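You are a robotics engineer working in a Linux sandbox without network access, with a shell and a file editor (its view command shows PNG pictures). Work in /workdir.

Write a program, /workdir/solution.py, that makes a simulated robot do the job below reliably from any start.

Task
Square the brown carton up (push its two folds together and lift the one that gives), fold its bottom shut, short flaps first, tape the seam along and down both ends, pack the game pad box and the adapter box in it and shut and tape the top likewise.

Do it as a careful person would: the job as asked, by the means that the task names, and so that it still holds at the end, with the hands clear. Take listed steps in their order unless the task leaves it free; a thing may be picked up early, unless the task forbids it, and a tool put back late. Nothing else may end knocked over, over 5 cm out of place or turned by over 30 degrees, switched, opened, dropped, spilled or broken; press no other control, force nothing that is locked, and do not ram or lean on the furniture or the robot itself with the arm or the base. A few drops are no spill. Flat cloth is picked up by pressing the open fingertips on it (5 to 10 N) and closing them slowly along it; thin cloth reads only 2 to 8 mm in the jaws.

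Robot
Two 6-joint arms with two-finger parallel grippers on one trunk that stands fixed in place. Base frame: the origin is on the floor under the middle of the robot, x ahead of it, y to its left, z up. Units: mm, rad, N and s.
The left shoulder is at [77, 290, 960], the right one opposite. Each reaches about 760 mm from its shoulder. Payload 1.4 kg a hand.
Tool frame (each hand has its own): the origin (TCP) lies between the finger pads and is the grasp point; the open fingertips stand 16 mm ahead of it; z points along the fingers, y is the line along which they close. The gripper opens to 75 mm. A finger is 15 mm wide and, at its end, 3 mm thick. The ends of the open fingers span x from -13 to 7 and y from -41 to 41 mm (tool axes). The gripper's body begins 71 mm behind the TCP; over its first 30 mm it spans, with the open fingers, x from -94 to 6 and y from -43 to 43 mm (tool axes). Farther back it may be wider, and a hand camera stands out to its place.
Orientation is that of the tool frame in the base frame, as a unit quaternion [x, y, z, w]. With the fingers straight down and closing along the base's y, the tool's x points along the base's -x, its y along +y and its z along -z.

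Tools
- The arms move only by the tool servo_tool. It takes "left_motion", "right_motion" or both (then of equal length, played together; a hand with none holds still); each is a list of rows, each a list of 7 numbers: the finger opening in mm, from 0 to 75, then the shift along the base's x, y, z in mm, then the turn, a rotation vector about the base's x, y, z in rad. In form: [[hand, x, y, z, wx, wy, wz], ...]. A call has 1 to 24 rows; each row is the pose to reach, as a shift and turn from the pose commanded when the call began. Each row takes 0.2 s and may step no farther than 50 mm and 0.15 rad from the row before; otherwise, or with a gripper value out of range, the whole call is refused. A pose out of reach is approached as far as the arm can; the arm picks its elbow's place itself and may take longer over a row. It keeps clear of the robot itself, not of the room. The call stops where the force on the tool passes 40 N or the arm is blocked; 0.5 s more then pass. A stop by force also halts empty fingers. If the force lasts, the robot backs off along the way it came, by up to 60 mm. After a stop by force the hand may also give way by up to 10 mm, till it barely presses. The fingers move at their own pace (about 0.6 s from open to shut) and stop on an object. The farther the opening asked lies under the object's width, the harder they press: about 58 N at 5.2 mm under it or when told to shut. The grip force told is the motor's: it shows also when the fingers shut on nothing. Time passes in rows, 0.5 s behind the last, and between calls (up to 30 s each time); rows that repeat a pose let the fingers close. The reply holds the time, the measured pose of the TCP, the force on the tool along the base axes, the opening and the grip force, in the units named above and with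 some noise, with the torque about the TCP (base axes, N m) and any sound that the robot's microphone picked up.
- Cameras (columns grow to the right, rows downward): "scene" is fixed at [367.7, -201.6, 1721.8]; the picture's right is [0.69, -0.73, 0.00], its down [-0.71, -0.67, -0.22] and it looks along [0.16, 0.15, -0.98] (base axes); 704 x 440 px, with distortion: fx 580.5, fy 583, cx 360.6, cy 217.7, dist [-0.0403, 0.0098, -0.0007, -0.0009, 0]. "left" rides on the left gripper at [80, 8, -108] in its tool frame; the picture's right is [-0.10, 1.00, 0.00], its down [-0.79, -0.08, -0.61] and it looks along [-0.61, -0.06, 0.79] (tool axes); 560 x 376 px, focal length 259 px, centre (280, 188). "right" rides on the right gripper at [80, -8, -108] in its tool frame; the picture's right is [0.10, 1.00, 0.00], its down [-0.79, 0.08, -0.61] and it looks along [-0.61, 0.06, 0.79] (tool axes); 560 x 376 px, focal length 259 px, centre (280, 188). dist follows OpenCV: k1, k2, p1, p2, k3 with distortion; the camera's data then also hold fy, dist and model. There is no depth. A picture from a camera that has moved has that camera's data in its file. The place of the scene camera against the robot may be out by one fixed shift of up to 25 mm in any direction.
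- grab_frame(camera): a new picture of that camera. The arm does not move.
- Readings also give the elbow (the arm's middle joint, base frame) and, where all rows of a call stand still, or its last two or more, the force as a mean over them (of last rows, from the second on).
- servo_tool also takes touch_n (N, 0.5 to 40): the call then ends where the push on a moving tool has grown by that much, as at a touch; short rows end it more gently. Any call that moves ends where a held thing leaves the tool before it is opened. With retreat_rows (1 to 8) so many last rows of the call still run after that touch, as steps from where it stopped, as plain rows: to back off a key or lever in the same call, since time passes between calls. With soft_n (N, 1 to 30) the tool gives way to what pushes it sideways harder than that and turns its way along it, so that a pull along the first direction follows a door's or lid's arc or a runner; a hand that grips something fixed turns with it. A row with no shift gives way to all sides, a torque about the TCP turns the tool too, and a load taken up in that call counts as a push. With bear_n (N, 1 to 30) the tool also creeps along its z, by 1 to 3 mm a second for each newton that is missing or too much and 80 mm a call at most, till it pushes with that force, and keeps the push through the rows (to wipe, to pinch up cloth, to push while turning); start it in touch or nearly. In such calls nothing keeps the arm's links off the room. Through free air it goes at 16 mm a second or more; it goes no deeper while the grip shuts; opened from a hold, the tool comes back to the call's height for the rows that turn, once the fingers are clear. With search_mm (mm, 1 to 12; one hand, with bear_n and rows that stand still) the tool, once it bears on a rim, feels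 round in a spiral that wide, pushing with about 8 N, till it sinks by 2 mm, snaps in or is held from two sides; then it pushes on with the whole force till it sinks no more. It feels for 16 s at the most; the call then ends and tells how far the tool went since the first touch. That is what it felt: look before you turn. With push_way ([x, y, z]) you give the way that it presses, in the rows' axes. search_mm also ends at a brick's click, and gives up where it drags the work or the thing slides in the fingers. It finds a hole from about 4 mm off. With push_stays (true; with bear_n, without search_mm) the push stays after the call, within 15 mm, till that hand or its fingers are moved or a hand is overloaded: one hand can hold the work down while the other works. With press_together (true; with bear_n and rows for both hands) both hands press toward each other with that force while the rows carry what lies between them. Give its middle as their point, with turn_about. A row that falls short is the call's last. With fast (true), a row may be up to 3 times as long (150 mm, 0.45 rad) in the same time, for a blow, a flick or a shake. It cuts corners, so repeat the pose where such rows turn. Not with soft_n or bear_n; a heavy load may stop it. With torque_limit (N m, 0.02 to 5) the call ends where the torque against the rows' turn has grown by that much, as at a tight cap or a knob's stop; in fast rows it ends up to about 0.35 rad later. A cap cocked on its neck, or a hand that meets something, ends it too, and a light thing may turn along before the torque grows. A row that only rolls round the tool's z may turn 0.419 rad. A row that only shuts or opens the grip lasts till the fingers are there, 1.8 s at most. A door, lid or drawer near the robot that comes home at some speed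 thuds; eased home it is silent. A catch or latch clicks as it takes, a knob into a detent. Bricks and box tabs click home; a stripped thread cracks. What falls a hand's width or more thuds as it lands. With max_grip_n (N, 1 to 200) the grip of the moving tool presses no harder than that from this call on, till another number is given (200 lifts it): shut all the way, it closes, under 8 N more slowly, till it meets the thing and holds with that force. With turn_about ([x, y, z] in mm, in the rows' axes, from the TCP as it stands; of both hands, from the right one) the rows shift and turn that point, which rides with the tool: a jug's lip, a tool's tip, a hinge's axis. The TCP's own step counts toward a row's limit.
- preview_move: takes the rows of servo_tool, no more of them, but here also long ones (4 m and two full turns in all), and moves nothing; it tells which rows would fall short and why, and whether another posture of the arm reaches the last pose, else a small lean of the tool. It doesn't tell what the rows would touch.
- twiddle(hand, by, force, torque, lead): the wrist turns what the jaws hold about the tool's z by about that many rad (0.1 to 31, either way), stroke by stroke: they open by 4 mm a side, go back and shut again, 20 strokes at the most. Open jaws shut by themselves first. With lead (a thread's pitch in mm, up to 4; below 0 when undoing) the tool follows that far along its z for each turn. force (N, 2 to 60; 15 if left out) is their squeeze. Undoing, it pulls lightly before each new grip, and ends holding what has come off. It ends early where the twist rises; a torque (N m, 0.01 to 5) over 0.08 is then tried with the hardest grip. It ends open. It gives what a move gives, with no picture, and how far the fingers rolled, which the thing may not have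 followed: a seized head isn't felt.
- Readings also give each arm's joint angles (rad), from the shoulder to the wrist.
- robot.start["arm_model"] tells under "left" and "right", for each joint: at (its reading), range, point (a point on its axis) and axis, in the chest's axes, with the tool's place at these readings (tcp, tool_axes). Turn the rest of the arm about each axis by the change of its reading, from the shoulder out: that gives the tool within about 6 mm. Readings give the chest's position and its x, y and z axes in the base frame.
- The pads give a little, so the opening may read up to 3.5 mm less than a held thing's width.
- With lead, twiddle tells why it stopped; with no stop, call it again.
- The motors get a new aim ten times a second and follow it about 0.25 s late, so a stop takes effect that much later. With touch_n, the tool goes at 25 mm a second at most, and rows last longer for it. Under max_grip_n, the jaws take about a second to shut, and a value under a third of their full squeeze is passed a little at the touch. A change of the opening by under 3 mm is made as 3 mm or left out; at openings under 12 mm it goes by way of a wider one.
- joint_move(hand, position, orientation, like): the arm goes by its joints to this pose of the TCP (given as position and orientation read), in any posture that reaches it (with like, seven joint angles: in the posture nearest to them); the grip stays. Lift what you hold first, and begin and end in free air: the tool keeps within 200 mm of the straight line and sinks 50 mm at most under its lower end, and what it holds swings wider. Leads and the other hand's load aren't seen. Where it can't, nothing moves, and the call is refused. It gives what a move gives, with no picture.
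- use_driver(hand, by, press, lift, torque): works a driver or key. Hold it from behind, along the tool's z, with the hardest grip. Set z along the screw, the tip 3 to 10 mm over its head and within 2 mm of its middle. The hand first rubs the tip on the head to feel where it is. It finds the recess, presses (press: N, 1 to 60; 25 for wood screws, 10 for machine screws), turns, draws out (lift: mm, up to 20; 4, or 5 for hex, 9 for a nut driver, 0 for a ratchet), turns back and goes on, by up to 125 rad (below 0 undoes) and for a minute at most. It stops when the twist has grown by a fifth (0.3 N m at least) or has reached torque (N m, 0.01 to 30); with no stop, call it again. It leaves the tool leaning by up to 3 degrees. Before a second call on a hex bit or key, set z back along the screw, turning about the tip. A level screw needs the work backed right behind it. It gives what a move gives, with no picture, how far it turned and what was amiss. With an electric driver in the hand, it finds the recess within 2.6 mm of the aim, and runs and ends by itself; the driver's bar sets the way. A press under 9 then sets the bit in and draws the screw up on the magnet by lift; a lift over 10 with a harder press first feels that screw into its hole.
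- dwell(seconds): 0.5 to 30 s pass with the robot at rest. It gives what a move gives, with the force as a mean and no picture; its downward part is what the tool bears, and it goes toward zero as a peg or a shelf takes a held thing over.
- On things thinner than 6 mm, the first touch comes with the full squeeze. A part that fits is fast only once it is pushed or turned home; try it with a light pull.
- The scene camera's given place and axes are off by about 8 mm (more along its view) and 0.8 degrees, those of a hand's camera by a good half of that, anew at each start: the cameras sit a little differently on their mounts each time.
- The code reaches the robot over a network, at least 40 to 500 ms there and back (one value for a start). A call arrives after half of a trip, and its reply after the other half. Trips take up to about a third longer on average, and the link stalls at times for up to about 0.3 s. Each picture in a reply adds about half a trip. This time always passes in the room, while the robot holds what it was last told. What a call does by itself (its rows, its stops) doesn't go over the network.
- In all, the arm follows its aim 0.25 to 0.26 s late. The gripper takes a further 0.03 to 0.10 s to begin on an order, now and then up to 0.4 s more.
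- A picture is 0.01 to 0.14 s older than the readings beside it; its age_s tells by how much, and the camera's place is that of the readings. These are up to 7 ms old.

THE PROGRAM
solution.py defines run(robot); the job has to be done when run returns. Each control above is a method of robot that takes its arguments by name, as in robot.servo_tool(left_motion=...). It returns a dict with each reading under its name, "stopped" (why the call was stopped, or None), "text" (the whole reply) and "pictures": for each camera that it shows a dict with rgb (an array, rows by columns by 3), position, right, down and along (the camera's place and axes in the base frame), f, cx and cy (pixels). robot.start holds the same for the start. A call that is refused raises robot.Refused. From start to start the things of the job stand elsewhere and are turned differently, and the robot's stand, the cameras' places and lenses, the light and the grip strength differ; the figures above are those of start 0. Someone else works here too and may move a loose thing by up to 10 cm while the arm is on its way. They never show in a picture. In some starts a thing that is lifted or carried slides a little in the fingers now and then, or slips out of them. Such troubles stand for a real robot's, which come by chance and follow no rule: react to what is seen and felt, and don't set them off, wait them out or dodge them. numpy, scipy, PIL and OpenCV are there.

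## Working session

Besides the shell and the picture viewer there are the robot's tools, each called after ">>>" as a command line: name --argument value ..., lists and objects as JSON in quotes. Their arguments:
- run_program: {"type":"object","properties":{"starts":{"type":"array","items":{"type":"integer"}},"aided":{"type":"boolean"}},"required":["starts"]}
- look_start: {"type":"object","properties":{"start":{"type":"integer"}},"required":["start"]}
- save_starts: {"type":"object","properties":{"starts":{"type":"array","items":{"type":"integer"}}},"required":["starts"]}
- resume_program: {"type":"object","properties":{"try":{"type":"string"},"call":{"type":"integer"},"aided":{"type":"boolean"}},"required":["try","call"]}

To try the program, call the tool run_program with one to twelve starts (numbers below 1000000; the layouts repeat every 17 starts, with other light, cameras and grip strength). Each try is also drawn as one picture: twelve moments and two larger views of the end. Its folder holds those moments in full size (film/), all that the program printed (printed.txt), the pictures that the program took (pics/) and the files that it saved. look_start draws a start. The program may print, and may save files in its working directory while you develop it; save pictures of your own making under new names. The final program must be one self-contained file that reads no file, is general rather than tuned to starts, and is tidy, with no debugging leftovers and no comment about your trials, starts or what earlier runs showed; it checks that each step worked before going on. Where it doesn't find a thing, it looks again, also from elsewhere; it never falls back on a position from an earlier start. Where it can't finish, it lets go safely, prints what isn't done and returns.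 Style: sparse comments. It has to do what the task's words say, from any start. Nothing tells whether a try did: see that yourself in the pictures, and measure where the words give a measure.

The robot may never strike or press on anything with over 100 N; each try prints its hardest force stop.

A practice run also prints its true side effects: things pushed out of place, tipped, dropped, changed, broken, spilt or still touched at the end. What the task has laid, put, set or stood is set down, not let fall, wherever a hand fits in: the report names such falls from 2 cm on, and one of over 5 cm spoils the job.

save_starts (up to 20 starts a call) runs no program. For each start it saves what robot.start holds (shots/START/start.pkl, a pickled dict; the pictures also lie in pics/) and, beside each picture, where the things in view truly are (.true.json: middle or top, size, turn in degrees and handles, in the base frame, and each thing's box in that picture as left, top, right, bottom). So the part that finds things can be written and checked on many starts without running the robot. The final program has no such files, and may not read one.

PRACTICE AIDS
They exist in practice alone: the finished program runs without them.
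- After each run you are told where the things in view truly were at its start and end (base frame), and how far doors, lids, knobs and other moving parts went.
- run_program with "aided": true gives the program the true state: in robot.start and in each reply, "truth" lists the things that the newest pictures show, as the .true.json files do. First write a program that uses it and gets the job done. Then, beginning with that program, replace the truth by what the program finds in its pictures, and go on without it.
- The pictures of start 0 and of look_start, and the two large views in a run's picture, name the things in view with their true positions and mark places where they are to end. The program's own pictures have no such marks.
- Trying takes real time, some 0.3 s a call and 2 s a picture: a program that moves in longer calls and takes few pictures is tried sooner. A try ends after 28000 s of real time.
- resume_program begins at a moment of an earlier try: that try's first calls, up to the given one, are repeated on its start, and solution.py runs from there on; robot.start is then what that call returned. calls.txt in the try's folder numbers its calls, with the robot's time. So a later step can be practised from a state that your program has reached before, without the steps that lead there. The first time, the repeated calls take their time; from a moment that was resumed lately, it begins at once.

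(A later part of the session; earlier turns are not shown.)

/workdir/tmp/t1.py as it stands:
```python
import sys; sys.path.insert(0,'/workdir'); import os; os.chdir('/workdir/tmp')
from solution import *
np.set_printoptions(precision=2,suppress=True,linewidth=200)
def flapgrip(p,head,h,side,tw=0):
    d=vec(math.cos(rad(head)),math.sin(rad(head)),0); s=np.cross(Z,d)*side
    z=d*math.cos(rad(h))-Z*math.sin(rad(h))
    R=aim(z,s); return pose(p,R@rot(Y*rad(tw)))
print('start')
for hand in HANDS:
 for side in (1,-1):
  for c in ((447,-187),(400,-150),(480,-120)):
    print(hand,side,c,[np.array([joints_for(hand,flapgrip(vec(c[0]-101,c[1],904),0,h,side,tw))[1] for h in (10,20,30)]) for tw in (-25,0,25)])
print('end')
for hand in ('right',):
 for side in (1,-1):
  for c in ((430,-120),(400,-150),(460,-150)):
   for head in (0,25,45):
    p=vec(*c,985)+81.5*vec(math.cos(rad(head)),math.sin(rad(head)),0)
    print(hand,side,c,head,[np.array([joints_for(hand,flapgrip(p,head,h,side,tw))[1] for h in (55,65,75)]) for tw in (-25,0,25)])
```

```bash
cd /workdir && cat prog/3_see.py prog/4_things.py prog/5_job.py
```

```text
# ---------------------------------------------------------------- pictures

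GREY, TABLE, CARD, BLUE, GREEN, TAPE, RED, UNSEEN = range(8)
TINTS = np.array([(0, -0.03), (-0.43, -0.2), (0.2, -0.35), (-0.55, 0.5), (-0.74, -0.46), (0.4, -0.8), (0.85, -0.05)],
                 np.float32)


def tints(rgb):
    """Log red and log blue over green, freed of the camera's colour cast, and the green itself."""
    logs = np.log(cv2.GaussianBlur(rgb.astype(np.float32), (0, 0), 0.7) + 4)
    tint = logs[..., [0, 2]] - logs[..., [1]]
    good = (rgb.max(2) < 245) & (rgb.max(2) > 25)
    count = np.histogram2d(*tint[good].T, 200, [[-1, 1], [-1, 1]])[0]
    count = np.log1p(cv2.GaussianBlur(count, (0, 0), 2.5))
    score = 0
    for kind, weight in ((GREY, 1), (TABLE, 1), (CARD, 0.7)):
        i, j = np.round(TINTS[kind] * 100).astype(int) + 65
        score = score + weight * count[i:i + 71, j:j + 71]
    cast = (np.array(np.unravel_index(score.argmax(), score.shape)) - 35) / 100
    return tint - cast.astype(np.float32), np.exp(logs[..., 1])


class View:
    """A picture with its camera's place: `told` as the robot gives it, `T` as it truly is."""

    def __init__(self, camera, picture):
        self.camera = camera
        axes = np.c_[picture["right"], picture["down"], picture["along"]]
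        self.told = self.T = pose(picture["position"], Rotation.from_matrix(axes).as_matrix())
        self.f = vec(picture["f"], picture.get("fy", picture["f"]))
        self.centre = vec(picture["cx"], picture["cy"]) - 0.5
        self.dist = np.array(picture.get("dist", np.zeros(5)), float)
        self.tint, self.light = tints(picture["rgb"])
        self.kind = ((self.tint[:, :, None] - TINTS) ** 2).sum(-1).argmin(-1).astype(np.uint8)

    def project(self, points, T=None):
        T = self.T if T is None else T
        p = (np.asarray(points, float) - T[:3, 3]) @ T[:3, :3]
        x, y = np.moveaxis(np.clip(p[..., :2] / np.maximum(p[..., 2:], 1), -30, 30), -1, 0)
        k1, k2, p1, p2, k3 = self.dist
        r = np.minimum(x * x + y * y, 1)
        s = 1 + r * (k1 + r * (k2 + r * k3))
        return np.stack([x * s + 2 * p1 * x * y + p2 * (r + 2 * x * x),
                         y * s + p1 * (r + 2 * y * y) + 2 * p2 * x * y], -1) * self.f + self.centre

    def kinds(self, points):
        """The kind of colour in which each point of a two-dimensional array shows."""
        return sample(self.kind, self.project(points), UNSEEN)

    def cover(self, blocks, T=None):
        mask = np.zeros(self.kind.shape, np.uint8)
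        for corners in self.project(blocks, T):
            cv2.fillConvexPoly(mask, cv2.convexHull(np.round(corners * 16).astype(np.int32)), 1, shift=4)
        return mask


def sample(image, pixels, outside=0, smooth=False):
    p = np.asarray(pixels, np.float32)
    return cv2.remap(image, p[..., 0], p[..., 1], cv2.INTER_LINEAR if smooth else cv2.INTER_NEAREST,
                     borderMode=cv2.BORDER_CONSTANT, borderValue=outside)


def between(blocks, corner, t):
    points = blocks.reshape(-1, 3)
    return points[corner[:, 0]] * (1 - t[:, None]) + points[corner[:, 1]] * t[:, None]


def outline(view, T, blocks, inside, outside, reach, spacing=5.0):
    """Pairs points on the blocks' outline with the nearest place where the inside colours meet the outside ones."""
    pixels = view.project(blocks, T)
    ends = pixels[:, EDGES].reshape(-1, 2, 2)
    count = (np.minimum(np.linalg.norm(ends[:, 1] - ends[:, 0], axis=1), 1500) // spacing).astype(int)
    edge = np.repeat(np.arange(len(ends)), count)
    if not len(edge):
        return None
    t = np.concatenate([(np.arange(n) + 0.5) / n for n in count if n])
    corner = (edge // len(EDGES) * 8)[:, None] + EDGES[edge % len(EDGES)]
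    p = view.project(between(blocks, corner, t), T)
    normal = (ends[edge, 1] - ends[edge, 0])[:, ::-1] * (1, -1)
    normal /= np.linalg.norm(normal, axis=1, keepdims=True)
    normal *= np.sign(((p - pixels.mean(1)[edge // len(EDGES)]) * normal).sum(1) + 1e-6)[:, None]
    free = sample(view.cover(blocks, T), p[:, None] + vec(1.3, 4, 8)[:, None] * normal[:, None], 1).max(1) == 0
    if not free.any():
        return None
    corner, t, p, normal = corner[free], t[free], p[free], normal[free]
    steps = np.arange(-reach - 4, reach + 4.1, 0.5)
    line = p[:, None] + steps[:, None] * normal[:, None]
    kind, tint = sample(view.kind, line, UNSEEN), sample(view.tint, line, smooth=True)
    n = len(steps) - 17
    inner, outer = np.isin(kind, inside), np.isin(kind, outside)
    light = sample(view.light, line, 1, smooth=True)[..., None]
    colour = light * np.exp(tint)
    way = tint[:, 14:14 + n] - tint[:, 3:3 + n]
    middle = np.log((colour[:, 14:14 + n] + colour[:, 3:3 + n]) / (light[:, 14:14 + n] + light[:, 3:3 + n]))
    before, after = (((tint[:, k:k + n] - middle) * way).sum(-1) for k in (8, 9))
    hit = (before < 0) & (after >= 0) & inner[:, 3:3 + n] & outer[:, 14:14 + n]
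    found = hit.any(1)
    i = np.where(hit, abs(steps[8:8 + n]), 1e9).argmin(1)[found]
    a, b = before[found, i], after[found, i]
    seen = p[found] + (steps[i + 8] + 0.5 * a / (a - b))[:, None] * normal[found]
    return corner[found], t[found], normal[found], seen


def fit(model, guess, spread, reaches=(14, 7, 3, 2)):
    """Fits the numbers that model() turns into (view, camera pose, blocks, inside, outside) items. Returns them,
    their uncertainty and each item's count of matching outline points."""
    guess, spread = np.array(guess, float), np.array(spread, float)
    u = np.zeros(len(guess))
    for reach in reaches:
        pairs = [outline(*item, reach) for item in model(guess + u * spread)]

        def misses(u):
            return [((view.project(between(blocks, *pair[:2]), T) - pair[3]) * pair[2]).sum(1) if pair else np.zeros(0)
                    for (view, T, blocks, _, _), pair in zip(model(guess + u * spread), pairs)]

        for _ in range(2):
            r = np.concatenate(misses(u))
            J = np.array([np.concatenate(misses(u + d)) - r for d in 1e-3 * np.eye(len(u))]).T / 1e-3
            weight = 0.2 / (1 + (r / max(0.25 * reach, 0.8)) ** 2)
            H = J.T * weight @ J + np.eye(len(u))
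            u = u - np.linalg.solve(H, J.T @ (weight * r) + u)
    unsure = np.sqrt(np.diag(np.linalg.inv(H))) * spread
    return guess + u * spread, unsure, np.array([(abs(r) < 1.6).sum() for r in misses(u)])


def search(views, marks, guess, reach, steps):
    """The (x, y, yaw) on a grid round the guess at which the marks show their colours best, and how well."""
    xs, ys, yaws = (g + np.arange(-(r // s), r // s + 1) * s for g, r, s in zip(guess, reach, steps))
    spots, each = np.array([(x, y, 0) for x in xs for y in ys]), np.arange(len(marks))
    best = -np.inf, None, None
    for yaw in yaws:
        points = spots[:, None] + at(placed(0, 0, yaw), marks[:, :3])
        worth = np.array([marks[each, 3 + view.kinds(points)].mean(1) for view in views])
        away = np.linalg.norm((np.c_[spots[:, :2], [yaw] * len(spots)] - guess) / np.maximum(reach, 1), axis=1)
        score = worth.mean(0) - 0.02 * away
        k = score.argmax()
        best = max(best, (score[k], worth[:, k].max(), (*spots[k, :2], yaw)))
    return np.array(best[2]), best[1]


def marks_on(blocks, count, *colours):
    """Points on the blocks, each with what it is worth to see it in each kind of colour."""
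    chosen = np.array(blocks)[np.arange(count) % len(blocks)]
    share = 0.5 + 0.47 * np.sin(np.random.default_rng(0).uniform(-1.6, 1.6, (count, 1, 3)))
    worth = np.full(8, -0.4)
    worth[[TABLE, GREY, UNSEEN]] = -1, 0, 0
    worth[list(colours)] = 1
    return np.c_[chosen[:, 0] + (share @ (chosen[:, [4, 2, 1]] - chosen[:, :1]))[:, 0], np.tile(worth, (count, 1))]


class TableMap:
    """Where the table's top has been seen, in cells of 4 mm."""
    XS, YS = np.arange(60, 1100, 4.0), np.arange(-860, 640, 4.0)

    def __init__(self, views):
        cells = np.stack(np.meshgrid(self.XS, self.YS, TABLE_Z), -1)[:, :, 0]
        self.bare = sum((view.kinds(cells) == TABLE).astype(int) for view in views) >= 2
        xs, ys = self.XS[self.bare.sum(0) > 60], self.YS[self.bare.sum(1) > 45]
        if not len(xs) or not len(ys):
            raise Failed("the table is not to be seen")
        self.near, self.right, self.left = xs[0], ys[0], ys[-1]

    def kinds(self, points):
        return sample(np.where(self.bare, TABLE, GREY).astype(np.uint8), (points[..., :2] - (self.XS[0], self.YS[0])) / 4)


# ---------------------------------------------------------------- things

def disc(x, y, radius, low, high, count=10):
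    half = radius * math.tan(math.pi / 2 / count)
    return np.array([at(placed(x, y, 180 * k / count, 0), span((-radius, -half, low), (radius, half, high)))
                     for k in range(count)])


class Thing:
    """Stands at `place` (x, y, yaw); `shape` holds further numbers of its looks, known to within `doubt`."""
    shape = doubt = np.zeros(0)

    def __init__(self, name, place):
        self.name, self.place, self.on_table = name, vec(*place), True

    @property
    def T(self):
        return placed(*self.place)

    def blocks(self):
        return at(self.T, self.hull())

    def locate(self, views, reach=(130, 130, 30)):
        """Looks for it round its last place. Returns whether it is there."""
        marks = self.marks()
        place, _ = search(views, marks, self.place, reach, (10, 10, 6))
        place, worth = search(views, marks, place, (8, 8, 6), (4, 4, 2))

        def model(p):
            return [(view, view.T, at(placed(*p[:3]), blocks), inside, outside)
                    for blocks, inside, outside in self.parts(p[3:]) for view in views]

        p, unsure, matches = fit(model, np.r_[place, self.shape], np.r_[12, 12, 6, self.doubt])
        found = worth > 0.45 and matches.sum() >= 25 and unsure[:2].max() < 2 and unsure[2] < 3
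        log('   locate', self.name, [v.camera for v in views], found, p, 'worth', worth, 'unsure', unsure, matches.sum())
        if found:
            self.place, self.shape = p[:3], p[3:]
        return found


class Box(Thing):
    def __init__(self, name, place, size, colour):
        super().__init__(name, place)
        self.size, self.colour = vec(*size), colour

    def top(self, low, high):
        return span((*low, 1), (*high, 1.005)) * self.size

    def hull(self):
        return span((-0.5, -0.5, 0), (0.5, 0.5, 1))[None] * self.size

    def parts(self, shape):
        return [(self.hull(), [self.colour], [TABLE, CARD]),
                (self.top((-0.4, -0.41), (0.4, 0.41))[None], [GREY], [self.colour, TABLE])]

    def marks(self):
        ends = [self.top((0.42 * s, -0.5), (0.49 * s, 0.5)) for s in (-1, 1)]
        return np.vstack([marks_on(ends, 30, self.colour), marks_on([self.top((-0.37, -0.36), (0.37, 0.36))], 20, GREY)])


class Gun(Thing):
    """The tape gun on its side: x runs from the handle to the head, and the roller lays tape toward -y."""
    ROLLER, MIDDLE, WEIGHT = vec(140, -50.5, 29), vec(8, -8, 29), 4.6
    HANDLE = span((-152, -29.5, 15), (-26, -6.5, 43))[None]

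    def hull(self):
        return np.concatenate([[span((-153, -30, 0), (0, -6, 46)), span((70, -63, 0), (153, -10, 56))],
                               disc(36.5, 8.5, 54, 0, 58, 4)])

    def parts(self, shape):
        return [(self.HANDLE, [RED], [TABLE]), (disc(36.5, 8.5, 53.5, 5, 53), [TAPE, CARD], [TABLE]),
                (disc(36.5, 8.5, 36, 52.8, 53), [RED], [TAPE, CARD]), (disc(139, -51, 11.5, 5, 53, 4), [GREY], [TABLE])]

    def marks(self):
        ring = [at(placed(36.5, 8.5, yaw, 0), span((39, -6, 52), (51, 6, 53))) for yaw in range(0, 360, 20)]
        return np.vstack([marks_on(self.HANDLE, 24, RED), marks_on(disc(36.5, 8.5, 32, 52, 53), 20, RED),
                          marks_on(ring, 18, TAPE)])


class Leaflet(Thing):
    """The standing card behind the work, about the middle of its front edge."""

    def hull(self):
        return np.array([block(vec(0, -210, 0), vec(96, 0, 265), 420 * Y, vec(150, 0, -54))])

    def marks(self):
        before = [span((-20, -205, 0), (-2, 205, 0))] + [span((0, 213 * s, 0), (25, 235 * s, 0)) for s in (-1, 1)]
        return np.vstack([marks_on(before[:1] * 3 + before, 60, TABLE),
                          marks_on([span((2, -205, 0), (20, 205, 0)), span((2, -205, 0), (150, 205, 0))], 60, GREY)])


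def carton_panels(square=90.0, up=(0, 0, 0, 0), down=0):
    """Walls and flaps about the tube's middle; the upper flaps' angles in the order -x, -y, +x, +y."""
    c, s = 80 * cos(square), 80 * sin(square)
    folds = [vec(-s, 110 + c, 0), vec(-s, c - 110, 0), vec(s, -110 - c, 0), vec(s, 110 - c, 0)]
    panels = []
    for k in range(4):
        a, b, half = folds[k], folds[(k + 1) % 4], (51, 47)[k % 2]
        e = unit(b - a)
        n, over = vec(e[1], -e[0], 0), 3 * (k % 2) * e
        panels.append(block(a - over - half * Z, b - a + 2 * over, 3 * n, 2 * half * Z))
        for end, angle in ((Z, up[k]), (-Z, down)):
            face = n * cos(angle) + end * sin(angle)
            panels.append(block(a + 3 * e + 1.5 * (n - face) + half * end, b - a - 6 * e, 3 * face,
                                80 * (end * cos(angle) - n * sin(angle))))
    return np.array(panels)


LYING, ON_LEGS, UPRIGHT = range(3)
NEAR, RIGHT, FAR, LEFT = 1, 2, 3, 4


class Carton(Thing):
    """Its shape is the angle of its walls and those of the four upper flaps. Lying, it is placed by the middle of
    the wall that it lies on, and the tube runs along x; standing, its seam runs along y."""

    def __init__(self, place):
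        super().__init__("carton", place)
        self.stance, self.shape, self.doubt = LYING, vec(2, 0, 0, 0, 0), vec(0.1, 0.1, 0.1, 0.1, 0.1)

    def panels(self, shape):
        if self.stance == LYING:
            return at(pose((0, -80 * cos(shape[0]), 3 + 80 * sin(shape[0])), np.c_[Z, Y, -X]), carton_panels(shape[0]))
        return carton_panels(shape[0], shape[1:], 90 * (self.stance == UPRIGHT)) + (self.height - 47) * Z

    @property
    def height(self):
        return 99.5 if self.stance == UPRIGHT else 178.0

    @property
    def mouth(self):
        """The middle of the mouth, level with the creases of the short flaps."""
        return placed(*self.place, TABLE_Z + self.height)

    def hull(self):
        return self.panels(self.shape)

    def parts(self, shape):
        return [(self.panels(shape), [CARD, TAPE], [TABLE])]

    def marks(self):
        return marks_on(self.hull(), 120, CARD, TAPE)


# ---------------------------------------------------------------- the workplace

PARK = {"left": tip_at(vec(230, 290, 990), pointing(0, 85)), "right": tip_at(vec(200, -400, 990), pointing(-20, 85))}
SCENE_SPREAD = np.r_[16, 16, 22, np.radians([0.8, 0.8, 0.8])]
CAMERA = {h: vec(80, 8 * SIDE[h], -108) for h in HANDS}
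CLEAR_SIGHT = unit((-0.3, 0, 0.95))


class Job:
    """The robot, what it knows of the things on the table, and its ways of finding them."""

    def __init__(self, robot):
        self.robot, self.arms, self.scene_errors = robot, Arms(robot), np.zeros(6)
        self.left, self.right = self.arms.left, self.arms.right
        self.carton, self.gun = Carton((420, -80, 0)), Gun("tape gun", (430, -490, 0))
        self.boxes = [Box("game pad box", (440, 170, 0), (135, 56, 40), BLUE),
                      Box("adapter box", (440, 230, 0), (90, 55, 50), GREEN)]
        self.edge, self.gun_home = None, None
        self.room = np.array([span((0, -900, 0), (900, 900, 810)), span((0, 385, 0), (900, 900, 2000)),
                              span((520, -500, 0), (900, 250, 1020))])

    def blocks(self, *but):
        things = [thing for thing in (self.carton, self.gun, *self.boxes) if thing.on_table and thing not in but]
        return np.concatenate([self.room] + [thing.blocks() for thing in things])

    def travel(self, grip=None, **goals):
        self.arms.travel(self.blocks(), grip, **goals)

    def look(self, camera):
        view = View(camera, self.arms.take(self.robot.grab_frame(camera=camera))["pictures"][camera])
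        if camera in HANDS:
            view.posture, view.mount = self.arms[camera].posture(), inv(self.arms[camera].read) @ view.told
        view.T = self.camera_pose(view)
        return view

    def camera_pose(self, view, errors=None):
        if view.camera == "scene":
            return nudged(view.told, self.scene_errors if errors is None else errors)
        arm = self.arms[view.camera]
        errors = arm.errors if errors is None else errors
        return nudged(arm.true(view.posture, errors) @ view.mount, errors[9:])

    def viewpoints(self, hand, target, near, far, count):
        """Free poses, as (joint angles, pose), from which the hand's camera sees the target beside the fingers."""
        arm, chance, blocks, found = self.arms[hand], self.arms.chance, self.blocks(), []
        for _ in range(max(60 * count, 3000)):
            R = pointing(chance.uniform(-140, 140), chance.uniform(20, 115)) @ rot(Z * chance.uniform(-2.2, 2.2))
            sight = R @ unit(CLEAR_SIGHT + Y * chance.uniform(-0.25, 0.25))
            T = pose(target - sight * chance.uniform(near, far) - R @ CAMERA[hand], R)
            if sight[2] < -0.5 and arm.margin(T) > 0.15:
                q = joints_for(hand, T)
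                if self.arms.room(hand, q, blocks, 75).min() > 25:
                    found.append((q, T))
                    if len(found) == count:
                        break
        return found

    def find(self, thing, *hands, reach=(130, 130, 30)):
        """Looks for a thing from above and, if need be, moves these hands out of the way and looks with them."""
        if thing.locate([self.look("scene")], reach):
            return
        for h in hands * 3:
            for _, T in self.viewpoints(h, thing.blocks().mean((0, 1)), 300, 420, 1):
                self.travel(**{h: T})
            if thing.locate([self.look(h), self.look("scene")], reach):
                return
            reach = np.maximum(reach, (200, 200, 48))
        raise Failed(f"the {thing.name} is not to be found")

    def stays(self, thing, *cameras, within=5.0):
        """Looks once more; tells whether the thing is still where it was."""
        before = thing.place
        return (thing.locate([self.look(camera) for camera in cameras])
                and np.linalg.norm((thing.place - before) * (1, 1, 1.5)) < within)

    def calibrate(self):
        """Learns the errors of the arms and the cameras from many views of the flat carton. Returns the views."""
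        self.travel(**PARK)
        views, flat = [self.look("scene")], self.carton.hull()
        self.carton.place, _ = search(views, self.carton.marks(), self.carton.place, (220, 200, 50), (12, 12, 5))
        for h in HANDS:
            choice = self.viewpoints(h, at(self.carton.T, (0, -80, 0)), 280, 400, 200)
            picked = choice[:1]
            while len(picked) < min(10, len(choice)):
                picked.append(max(choice, key=lambda c: min(
                    np.linalg.norm((c[0] - q) * (1.5, 1.5, 1.5, 1, 1, 0.5)) for q, _ in picked)))
            for _, T in sorted(picked, key=lambda c: c[0][5] * SIDE[h]):
                self.travel(**{h: T})
                views.append(self.look(h))
            self.travel(**{h: PARK[h]})
        views.append(self.look("scene"))
        parts = {"scene": slice(3, 9), "left": slice(9, 24), "right": slice(24, 39)}

        def model(p):
            blocks = at(placed(*p[:3]), flat)
            return [(v, self.camera_pose(v, p[parts[v.camera]]), blocks, [CARD], [TABLE]) for v in views]

        p, _, matches = fit(model, np.r_[self.carton.place, np.zeros(6), Arm.USUAL, Arm.USUAL],
                            np.r_[40, 40, 10, SCENE_SPREAD, Arm.SPREAD, Arm.SPREAD], (45, 30, 14, 7, 3, 2, 2))
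        log('calibrated', p[:3], matches)
        if min(matches[0], matches[-1]) < max(80, 0.75 * max(matches[0], matches[-1])) or (matches < 35).sum() > 5:
            return None
        self.scene_errors, self.left.errors, self.right.errors = (p[part] for part in parts.values())
        self.carton.place = p[:3]
        for view in views:
            view.T = self.camera_pose(view)
        return views

    def survey(self):
        for thing in (self.gun, *self.boxes):
            thing.on_table = False
        views = self.calibrate() or self.calibrate() or self.calibrate()
        if not views:
            raise Failed("the flat carton is not to be found")
        table, leaflet = TableMap(views), Leaflet("leaflet", (680, -130, 0))
        leaflet.place, worth = search([table], leaflet.marks(), leaflet.place, (176, 176, 30), (8, 8, 3))
        if worth < 0.6:
            leaflet.place = vec(table.near + 380, -130, 0)
        self.edge = table.near
        room = [span((table.near, table.right, 0), (1200, table.left, TABLE_Z)),
                span((-300, table.left - 10, 0), (1200, 900, 2000)), *leaflet.blocks()]
        for thing, hand in ((self.gun, "right"), *((box, "left") for box in self.boxes)):
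            self.find(thing, hand, reach=(200, 170, 42))
            thing.on_table = True
        self.room = np.array(room)
        log('room', table.near, table.left, table.right, leaflet.place, worth)

    def clearance(self, points, *but):
        """How far these points stay from all that stands on the table."""
        return distances(points, self.blocks(*but)[1:])
```

```bash
cd /workdir && cat prog/6_steps.py src/dev.py src/t1.py dry.py devlib.py
```

```text
# ---------------------------------------------------------------- squaring up

def leaning(F, y, z, lean):
    """Shut fingers on the middle line of the lying carton's walls, with the hand leaning to the left."""
    return F @ tip_at(vec(0, y, z), aim((0, -sin(lean), -cos(lean)), -X))


def flat_place(job):
    """The place, near the one it has, where the flat carton leaves the hands room at both folds."""
    now = job.carton.place
    rim = np.array([(x, y, 6) for x in np.linspace(-131, 131, 11) for y in np.linspace(-273, 113, 16)
                    if abs(x) > 130 or abs(y + 80) > 190])
    hands = [(leaning(np.eye(4), 127, 0, 28), "left"), (leaning(np.eye(4), -288, 0, 8), "right")]
    balls = np.vstack([np.c_[at(T, hand_balls(h, 0)[:, :3]), hand_balls(h, 0)[:, 3]] for T, h in hands])
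    least = min(job.clearance(at(job.carton.T, rim), job.carton).min() - 1, 6)
    best_x = max(425, job.edge + 115)

    def cost(place):
        T = placed(*place)
        tight = np.maximum(0, [12 - job.clearance(at(T, rim), job.carton).min(),
                               8 - (job.clearance(at(T, balls[:, :3]), job.carton) - balls[:, 3]).min(),
                               job.edge + 25 - at(T, [(-51, 113, 0), (-51, -273, 0)])[:, 0].min()])
        way = min(job.clearance(at(dragged(now, place, t), rim), job.carton).min() for t in (0.1, 0.3, 0.5, 0.75))
        return 8 * tight.sum() + 4 * max(least - way, 0) + np.linalg.norm((place - (best_x, -70, 0)) * (0.8, 0.3, 2))

    best = min((vec(*p) for p in product(best_x + np.arange(-30, 46, 15), range(-150, 11, 10), range(-12, 19, 6))), key=cost)
    log('flat place', now, cost(now), best, cost(best))
    return best if cost(now) > cost(best) + 22 else None


def dragged(start, goal, share):
    """The flat carton's pose on its way from one place to another, turning about its middle."""
    middle = pose((0, -80, 0))
    return blend(placed(*start) @ middle, placed(*goal) @ middle, share) @ inv(middle)


def lay_straight(job):
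    """Drags the flat carton under two fingertips to where it can be squared up."""
    arms, carton, spots = job.arms, job.carton, {"left": 65, "right": -225}
    for _ in range(4):
        job.find(carton, *HANDS)
        start, goal = carton.place, flat_place(job)
        if goal is None:
            return

        def on(h, share, z, press=0.0, pull=0.0):
            T, ahead = (leaning(dragged(start, goal, t), spots[h], z, 0) for t in (share, share + 0.01))
            way = (ahead - T)[:3, 3]
            return loaded(h, T, (pull * way / max(np.linalg.norm(way), 0.2) - press * Z, TIP))

        job.travel({h: 0 for h in HANDS}, **{h: on(h, 0, 75) for h in HANDS})
        if not job.stays(carton, "scene", within=12):
            continue
        arms.go(step=10, **{h: [on(h, 0, 20), on(h, 0, 8, 4), on(h, 0, 6, 8)] for h in HANDS}, rest=1)
        arms.go(step=7, turn=0.04, rest=2, **{h: [on(h, t, 6, 8, 2) for t in np.linspace(0, 1, 5)] for h in HANDS})
        arms.go(step=10, **{h: [on(h, 1, 6, 4), on(h, 1, 20), on(h, 1, 80)] for h in HANDS})
        carton.place = goal
        log('dragged to', goal)


def square_up(job):
    """Pushes the two folds together, lifts the right one, and bends the walls so far that they spring back square."""
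    arms, carton = job.arms, job.carton
    job.find(carton, *HANDS)
    F = carton.T
    job.travel({h: 0 for h in HANDS}, left=leaning(F, 127, 90, 28), right=leaning(F, -288, 90, 8))
    if not job.stays(carton, "scene"):
        raise Failed("the carton has moved")

    def tips():
        return [at(inv(F), arms[h].tip) for h in HANDS]

    arms.go(left=leaning(F, 127, 15, 28), right=leaning(F, -288, 15, 8))
    arms.go(left=leaning(F, 127, -14, 28), right=leaning(F, -288, -14, 8), step=5, rest=2)
    zl, zr = (tip[2] for tip in tips())
    arms.go(left=leaning(F, 127, zl - 3, 28), right=leaning(F, -288, zr, 8), step=5, rest=1)
    arms.go(left=leaning(F, 105, zl - 3, 28), right=leaning(F, -265, zr, 8), step=3, rest=2)
    yl, yr = (tip[1] for tip in tips())
    log('folds', zl, zr, *tips())

    def left(angle, force):
        y = yl + np.interp(angle, (30, 60, 90, 115), (0, -70, -130, -125))
        T = leaning(F, y, zl + np.interp(angle, (30, 50), (1, 14)), np.interp(angle, (50, 115), (28, 55)))
        return loaded("left", T, (F[:3, :3] @ vec(0, -force * across(angle)[1], -4 * (angle < 35)), TIP))

    def across(angle):
        return unit((0, 220 + 160 * cos(angle), -160 * sin(angle)))

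    def right(angle, force):
        r, c, s = np.interp(angle, (30, 90), (163, 152)), cos(angle), sin(angle)
        y = yr + np.interp(angle, (30, 90), (0, -130)) + 163 - r * c - 3 * s
        z = zr + r * s - 5 * max(c, 0) + np.interp(angle, (90, 170), (0, 6))
        push = force * across(angle) if angle <= 115 else vec(0, 1.5, -force)
        return loaded("right", leaning(F, y, z, np.interp(angle, (40, 115), (8, 40))), (F[:3, :3] @ push, TIP))

    for stage in (((2, 6), (2, 10), (8, 22), (15, 18)), ((22, 12), (30, 7), (45, 5.5), (60, 4), (75, 4), (90, 4)),
                  ((100, 4), (115, 4))):
        arms.go(left=[left(*s) for s in stage], right=[right(*s) for s in stage], step=10, rest=2)
        log('  arc', stage[-1], *tips())
    arms.go(right=right(116, 8), step=10, rest=2)
    arms.go(left=[shifted(arms.left.now, F[:3, :3] @ vec(0, 25, 40)), leaning(F, 100, 170, 45)])
    arms.go(right=[right(125, 7), right(135, 6), right(150, 5)], step=10)
    log('  over', *tips())
    arms.wait(10)
    arms.go(right=[right(a, f) for a, f in ((135, 1), (120, 1), (105, 0), (90, 0), (75, 0))], step=10)
    arms.go(right=shifted(arms.right.aim, F[:3, :3] @ vec(0, -50, 60)))
    carton.place, carton.shape[0] = np.r_[at(F, (0, yl - 240, 0))[:2], carton.place[2]], 90
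    carton.doubt = vec(15, 0.1, 0.1, 0.1, 0.1)
    job.travel(left=PARK["left"])
    job.find(carton, "left")


# ---------------------------------------------------------------- moving the carton by a flap

def pinching(crease, heading, pitch, side, twist, out=56):
    """Fingers on both faces of a flap; they point along the heading and down by the pitch, at its crease."""
    z = vec(cos(heading) * cos(pitch), sin(heading) * cos(pitch), -sin(pitch))
    return pose(crease - out * z, aim(z, side * vec(-sin(heading), cos(heading), 0)) @ spin(Y, twist))


def work_place(job, x, yaw):
    """The place near this x where the standing carton has room to turn and stays on the table."""
    ring = np.array([(140 * cos(a), 140 * sin(a), TABLE_Z + 20) for a in range(0, 360, 12)])

    def cost(p):
        return (np.linalg.norm(p[:2] - (x, -80)) + 4 * max(job.edge + 100 + 0.4 * abs(yaw) - p[0], 0)
                + 3 * max(22 - job.clearance(ring + p, job.carton).min(), 0))

    return np.r_[min((vec(*p, 0) for p in product(range(380, 480, 5), range(-150, -40, 5))), key=cost)[:2], yaw]


def stand_up(job):
    """Takes the lying tube by its upper near flap and tips it onto its far end."""
    arms, carton = job.arms, job.carton
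    square, yaw = carton.shape[0], carton.place[2]
    top = vec(0, -80 * cos(square), 1.5 + 80 * sin(square))
    start = at(carton.T, top + 1.5 * Z)

    def tipped(goal, twist, angle, lift, pitch=None):
        share = min(angle / 70, 1)
        heading = yaw + share * (goal[2] - yaw)
        z = TABLE_Z + 131 * sin(angle) + 83 * cos(angle) + lift
        C = pose((*(start[:2] + share * (goal[:2] - start[:2])), z), spin(Z, heading) @ spin(Y, angle))
        return pinching(at(C, top - 51 * X), heading, pitch or angle + 3, -1, twist, 54)

    def way(goal, twist):
        first = tipped(goal, twist, 0, 0, 10)
        return [backed(first, 50), first] + [tipped(goal, twist, *step) for step in (
            *((angle, 20) for angle in range(10, 71, 10)), (84, 12), (84, -2))]

    goal, twist = max(((vec(max(x, job.edge + 130), y, heading), twist) for x, y, heading, twist in
                       product((405, 430), (-170, -140), (38, 45, 52), (10, 15, 20))),
                      key=lambda plan: min(arms.right.margin(*way(*plan)), 0.1) - 0.002 * plan[0][2])
    poses = way(goal, twist)
    log('stand up', goal, twist, arms.right.margin(*poses))
    job.travel({"right": 60}, right=poses[0])
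    if not job.stays(carton, "scene", "right", within=7):
        raise Failed("the carton has moved")
    arms.go(right=poses[1], step=10, rest=1)
    arms.fingers(right=0)
    log('  width', arms.right.width)
    arms.go(right=[loaded("right", T, (Z, 60 * Z)) for T in poses[2:-1]], step=12, turn=0.07)
    arms.go(right=poses[-1], step=5, rest=2)
    arms.fingers(right=45)
    arms.go(right=shifted(leaned("right", poses[-1], 22), 62 * Z + spin(Z, goal[2]) @ (8 * X)), step=10)
    carton.stance, carton.place, carton.shape = ON_LEGS, goal, vec(square, 0, 0, 0, 0)
    carton.doubt = vec(4, 3, 3, 5, 3)
    job.find(carton, "left")


def take_flap(job, T):
    """Comes down over a standing flap and pinches it. Returns the pose to leave by."""
    above = shifted(leaned("right", T, 15), 58 * Z)
    job.travel({"right": 45}, right=above)
    if not job.stays(job.carton, "scene", within=8):
        raise Failed("the carton has moved")
    job.arms.go(right=[shifted(leaned("right", T, 6), 28 * Z), T], step=10, rest=1)
    job.arms.fingers(right=0, options={"max_grip_n": 200})
    log('  width', job.right.width)


def leave_flap(job, T):
    job.arms.fingers(right=36)
    job.arms.go(right=[shifted(leaned("right", T, 6), 28 * Z), shifted(leaned("right", T, 15), 58 * Z)], step=12)


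def carry(job, goal):
    """Moves the standing carton to this place by its near long flap, in as many goes as the wrist needs."""
    arms, carton = job.arms, job.carton
    lift = 6 if carton.stance == ON_LEGS else 2
    for _ in range(5):
        job.find(carton, "left")
        start = carton.place
        if np.linalg.norm((start - goal) * (1, 0.6, 2.5)) < 14:
            return

        def held(share, side, twist, z=0.0):
            x, y, yaw = start + share * (goal - start)
            crease = at(placed(x, y, yaw, TABLE_Z + carton.height + 4 + z), (-81.5, 80 * cos(carton.shape[0]), 0))
            return pinching(crease, yaw, 87, side, twist)

        def worth(plan):
            share, side, twist = plan
            margin = arms.right.margin(*(held(t * share, side, twist, lift) for t in (0, 0.5, 1)))
            return share + 12 * min(margin - 0.05, 0) + 0.2 * min(margin, 0.2) - 0.001 * abs(twist)

        share, side, twist = max(product((1, 0.8, 0.6, 0.45, 0.3), (-1, 1), range(-25, 26, 5)), key=worth)
        log('carry', start, goal, share, side, twist, worth((share, side, twist)))
        take_flap(job, held(0, side, twist))
        arms.go(right=[held(t * share, side, twist, lift) for t in (0, 0.25, 0.5, 0.75, 1)] + [held(share, side, twist)],
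                step=7, turn=0.06, rest=2)
        carton.place = start + share * (goal - start)
        leave_flap(job, held(share, side, twist))
    raise Failed("the carton does not get to its place")


# ---------------------------------------------------------------- folding the flaps

def on_short_flap(C, hand, angle, off=0.0, force=0.0):
    out = Y * SIDE[hand]
    along, normal = Z * cos(angle) - out * sin(angle), out * cos(angle) + Z * sin(angle)
    R = pointing(-90 * SIDE[hand], np.interp(angle, (0, 90, 135), (42, 50, 62)))
    T = C @ tip_at(110 * out + 55 * along + (6 + off) * normal, R)
    return loaded(hand, T, (-force * C[:3, :3] @ normal, TIP))


def fold_short_flaps(job):
    """Pushes both short flaps in at once, so far that they spring back level."""
    arms, carton = job.arms, job.carton
    carry(job, work_place(job, 400, -7))
    C = carton.mouth
    job.travel({h: 75 for h in HANDS}, **{h: on_short_flap(C, h, 0, 40) for h in HANDS})
    if not job.stays(carton, "scene", within=7):
        raise Failed("the carton has moved")
    arms.go(rest=1, **{h: on_short_flap(C, h, 0, 12) for h in HANDS})
    steps = [(3, 1), (10, 1), *((angle, 3) for angle in range(20, 141, 10)), (150, 4)]
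    arms.go(step=6, **{h: [on_short_flap(C, h, angle, 0, force) for angle, force in steps] for h in HANDS})
    log('short', *(at(inv(C), arms[h].tip) for h in HANDS))
    arms.wait(9)
    arms.go(step=8, **{h: [on_short_flap(C, h, angle) for angle in (130, 110, 90, 70)] + [on_short_flap(C, h, 60, 50)]
                       for h in HANDS})
    carton.shape[[RIGHT, LEFT]] = 88
    job.find(carton, "left")


# ---- development only
import os, json, pickle, glob, time, traceback, copy
_LOG=open('log.txt','a')
def log(*a):
    with np.printoptions(precision=1,suppress=True,linewidth=250):
        print(*[round(float(v),2) if isinstance(v,(float,np.floating)) else v for v in a],file=_LOG,flush=True)
TRUTH={}; SHOTS=[0]; CLOCK=[0]; CALLS=[0]; REC=[]
class Counted:
    def __init__(s,r): s.r=r; s.start=r.start; s.Refused=r.Refused
    def __getattr__(s,n):
        f=getattr(s.r,n)
        def g(**k):
            CALLS[0]+=1
            try: return f(**k)
            except s.Refused as e: log('   REFUSED',CALLS[0],str(e)[:200]); raise
        return g
def truth_line(truth):
    seen={t['name']:t for t in truth}
    sh=lambda n:n.replace('brown carton ','').replace(' flap','').replace('bottom','B').replace('top','T').replace(' ','').replace('front','f').replace('back','b').replace('left','l').replace('right','r').replace('wall','W')
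    s=' '.join(sh(n)+'=%g'%t['now'] for n,t in sorted(seen.items()) if 'now' in t and abs(t['now'])>1.5 and not (n.endswith('back wall') and any(k.endswith(('left wall','right wall')) for k in seen)))
    t=seen.get('brown carton')
    return s+(f" {[round(v) for v in t['centre']]} y{t['yaw']} t{t.get('tilt')}" if t else '')
_take=Arms.take
def _dev_take(self,reply):
    extra=[l.replace('approached as far as the arm can','')[:160] for l in reply.get('text','').split('\n') if l and not l.startswith(('stops so far','time','left_','right_','chest','left joints','right joints','stopped: None','truth','taken'))]
    if extra and reply is not self.robot.start: log('   TEXT',CALLS[0],reply.get('time'),extra)
    self.reply=reply; CLOCK[0]=reply.get('time',CLOCK[0])
    if reply.get('truth'): TRUTH.update({t['name']:dict(t,time=CLOCK[0]) for t in reply['truth']})
    return _take(self,reply)
Arms.take=_dev_take
_play=Arms.play
def _dev_play(self,tracks,*a,**k):
    for h,t in tracks.items():
        m=self[h].margin(*t)
        if m<-0.02: log('   REACH',CALLS[0]+1,h,m)
    try: return _play(self,tracks,*a,**k)
    finally: REC.append(dict(call=CALLS[0],time=CLOCK[0],**{h:dict(now=self[h].now,aim=self[h].aim,w=self[h].width,F=self[h].exerted()) for h in HANDS}))
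Arms.play=_dev_play
_look=Job.look
def _dev_look(self,camera):
    v=_look(self,camera); r=self.arms.reply; p=r['pictures'][camera]
    v.number=SHOTS[0]; SHOTS[0]+=1
    S=dict(cam=camera,time=CLOCK[0],call=CALLS[0],pic={k:(cv2.imencode('.jpg',x[:,:,::-1],[cv2.IMWRITE_JPEG_QUALITY,97,cv2.IMWRITE_JPEG_SAMPLING_FACTOR,cv2.IMWRITE_JPEG_SAMPLING_FACTOR_444])[1] if k=='rgb' else x) for k,x in p.items()},truth=r.get('truth'),T=v.T,posture=getattr(v,'posture',None),mount=getattr(v,'mount',None),now={h:self.arms[h].now for h in HANDS},w={h:self.arms[h].width for h in HANDS},state=freeze(self))
    pickle.dump(S,open('shot%03d.pkl'%v.number,'wb'))
    if self.edge and camera=='scene' and r.get('truth'): log('  #%d'%v.number,truth_line(r['truth']))
    return v
Job.look=_dev_look
def _parts(job): return dict(job=job,arms=job.arms,left=job.left,right=job.right,carton=job.carton,gun=job.gun,b0=job.boxes[0],b1=job.boxes[1])
def freeze(job):
    ok=lambda v:v is None or isinstance(v,(np.ndarray,int,float,str,bool,np.floating,np.integer,np.bool_,np.random.Generator,set)) or (isinstance(v,(list,tuple)) and all(map(ok,v)))
    return copy.deepcopy({n:{k:v for k,v in vars(o).items() if ok(v)} for n,o in _parts(job).items()})
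def thaw(job,state):
    for n,o in _parts(job).items(): vars(o).update(state[n])
def checkpoint(job,name):
    log('== %s call %d t %.0f'%(name,CALLS[0],CLOCK[0])); 
    pickle.dump(dict(name=name,calls=CALLS[0],time=CLOCK[0],state=freeze(job),truth=TRUTH),open('ckpt_%s.pkl'%name,'wb'))
def restore(job):
    """On a resumed try: the name of the step to go on with."""
    if job.robot.start['time']<1: return None
    best=None
    for f in sorted(glob.glob('/workdir/runs/*/ckpt_*.pkl')):
        c=pickle.load(open(f,'rb')); d=abs(c['time']-job.robot.start['time'])+sum(np.abs(c['state'][h]['read'][:3,3]-job.arms[h].read[:3,3]).sum() for h in HANDS if h+'_position' in job.robot.start)
        if best is None or d<=best[0]: best=d,c,f
    d,c,f=best; log('resumed',f[14:],d); thaw(job,c['state']); CALLS[0]=c['calls']; CLOCK[0]=c['time']; TRUTH.update(c['truth'])
    return c['name']
def dev_run(robot,steps,last=None):
    job=Job(Counted(robot)); first=restore(job); names=[n for n,_ in steps]
    try:
        for name,step in steps[names.index(first) if first else 0:]:
            job.arms.wait(0.5) if name!=first and name!=names[0] else None
            checkpoint(job,name); step(job)
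            if name==last: break
        job.arms.wait(0.5); checkpoint(job,names[names.index(name)+1] if name!=names[-1] else 'end')
    except Exception:
        log('FAILED call',CALLS[0],''.join(traceback.format_exc().splitlines(True)[-7:]))
        for c in ('scene','left','right'): job.look(c)
    finally: pickle.dump(REC,open('rec.pkl','wb'))
DEV_STEPS=[('survey',Job.survey),('lay',lay_straight),('square',square_up),('stand',stand_up),('short',fold_short_flaps),('long',None)]
def run(robot):
    dev_run(robot,DEV_STEPS,LAST)
"""Dry run on a perfect mock robot without pictures. usage: dry.py FIRST LAST [run:start | layout ...]"""
import sys,os,glob,pickle,traceback,numpy as np,io
from scipy.spatial.transform import Rotation as Ro
os.makedirs('/workdir/tmp/dry',exist_ok=True); os.chdir('/workdir/tmp/dry'); sys.path.insert(0,'/workdir')
import solution as S
class Mock:
    class Refused(Exception): pass
    def __init__(s):
        s.T=dict(S.PARK); s.w={h:75 for h in S.HANDS}; s.t=0; s.n=0; s.start=s.reply(); s.job=None; s.worst={}
    def reply(s):
        r=dict(time=round(s.t,1),stopped=None,text='')
        for h in S.HANDS: r.update({h+'_position':s.T[h][:3,3],h+'_orientation':Ro.from_matrix(s.T[h][:3,:3]).as_quat(),h+'_grip_width':s.w[h]})
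        return r
    def servo_tool(s,**k):
        s.n+=1; tr={h:[s.T[h]]*24 for h in S.HANDS}; n=0
        for h in S.HANDS:
            rows=k.get(h+'_motion')
            if rows is None: continue
            Ts=[S.pose(s.T[h][:3,3]+r[1:4],S.rot(r[4:])@s.T[h][:3,:3]) for r in rows]; n=len(Ts); tr[h]=Ts
            s.T[h]=Ts[-1]; s.w[h]=rows[-1][0]
        j=s.job; Bs={h:j.arms[h].balls(np.array([S.joints_for(h,T) for T in tr[h][:n]]),s.w[h]) for h in S.HANDS}
        nb={h:len(Bs[h][1])-len(j.arms[h].load) for h in S.HANDS}
        apart=(np.linalg.norm(Bs['left'][0][:,:nb['left'],None]-Bs['right'][0][:,None,:nb['right']],axis=-1)-Bs['left'][1][:nb['left'],None]-Bs['right'][1][:nb['right']]).min()
        if apart<35: S.log('   !! arms',S.CALLS[0],apart)
        for h in S.HANDS:
            if h+'_motion' not in k: continue
            m,r=Bs[h]; body=(S.distances(m[:,12:nb[h]],S.BODY)-r[12:nb[h]]).min()
            if body<10: S.log('   !! body',S.CALLS[0],h,body)
            for name,b in [('room',j.room[1:])]+[(t.name,t.blocks()) for t in (j.gun,*j.boxes) if t.on_table and t.name not in getattr(j,'allowed',())]:
                c=(S.distances(m,b)-r).min()
                if c<3: S.log('   !!',name,S.CALLS[0],h,c)
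        s.t+=0.5+0.2*n; return s.reply()
    def dwell(s,seconds): s.t+=seconds; return s.reply()
S.Job.look=lambda s,c:None
S.Thing.locate=lambda s,*a,**k:True
S.DRY=True
first,last=sys.argv[1:3]; names=[n for n,_ in S.DEV_STEPS]
LAY=pickle.load(open('/workdir/w/layouts.pkl','rb'))
for spec in sys.argv[3:] or sorted(LAY):
    S._LOG=io.StringIO(); S.CALLS[0]=0; m=Mock(); job=S.Job(S.Counted(m)); m.job=job
    if ':' in str(spec):
        r,st=spec.split(':'); c=pickle.load(open(glob.glob('/workdir/runs/%03d_*%s/ckpt_%s.pkl'%(int(r),st,first))[0],'rb')); S.thaw(job,c['state'])
    else: S.thaw(job,LAY[int(spec)])
    for h in S.HANDS: m.T[h]=job.arms[h].read=job.arms[h].sent; m.w[h]=job.arms[h].width
    try:
        for name,step in S.DEV_STEPS[names.index(first):names.index(last)+1]: S.log('==',name); step(job)
    except Exception: S.log('FAILED',S.CALLS[0],''.join(traceback.format_exc().splitlines(True)[-int(os.environ.get('TB',9)):]))
    L=S._LOG.getvalue().splitlines()
    if not os.environ.get('V'): L=[l for l in L if any(k in l for k in ('!!','REACH','FAILED','File','Error','Failed','==',*os.environ.get('K','@@').split(',')))]; L=[l for l,n in zip(L,L[1:]+['==']) if not(l.startswith('==') and n.startswith('=='))]
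    print('#',spec,'t=%.0f calls=%d'%(m.t,m.n),' | '.join(l.strip()[:170] for l in L))
import sys,glob,pickle,os,numpy as np,cv2
sys.path.insert(0,'/workdir')
src=''.join(open(f).read() for f in sorted(glob.glob('/workdir/prog/*.py')))
exec(compile(src,'prog','exec'),globals())
def log(*a):
    with np.printoptions(precision=1,suppress=True,linewidth=220):
        print(*[round(float(v),2) if isinstance(v,(float,np.floating)) else v for v in a])
from tools_montage import montage
def rundir(run,start=None):
    return sorted(glob.glob('/workdir/runs/%03d_*%s'%(run,'' if start is None else 'start%d'%start)))[0]
def shot(d,n,errors=None):
    s=pickle.load(open('%s/shot%03d.pkl'%(d,n),'rb')); p=dict(s['pic']); p['rgb']=cv2.imdecode(p['rgb'],1)[:,:,::-1].copy()
    v=View(s['cam'],p); v.rgb=p['rgb']; v.T=s['T']; v.posture=s['posture']; v.mount=s['mount']; v.s=s; v.truth={t['name']:t for t in s['truth'] or []}
    if errors is not None:
        if v.camera=='scene': v.T=nudged(v.told,errors['scene'])
        else: v.T=nudged(Arm(v.camera).true(v.posture,errors[v.camera])@v.mount,errors[v.camera][9:])
    return v
def shots(d,errors=None): return [shot(d,int(f[-7:-4]),errors) for f in sorted(glob.glob(d+'/shot*.pkl'))]
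def draw(v,blocks,colour=(255,0,255),scale=1,im=None):
    im=cv2.resize(v.rgb,None,fx=scale,fy=scale,interpolation=cv2.INTER_CUBIC) if im is None else im
    for c in (v.project(blocks)+0.5)*scale-0.5:
        for a,b in EDGES: cv2.line(im,tuple(np.round(c[a]*16).astype(int).clip(-1e6,1e6).astype(int).tolist()),tuple(np.round(c[b]*16).clip(-1e6,1e6).astype(int).tolist()),colour,1,cv2.LINE_AA,4)
    return im
PAL=np.array([(150,150,150),(40,110,90),(200,150,80),(40,60,220),(20,200,40),(255,230,0),(255,0,0),(0,0,0)],np.uint8)
```

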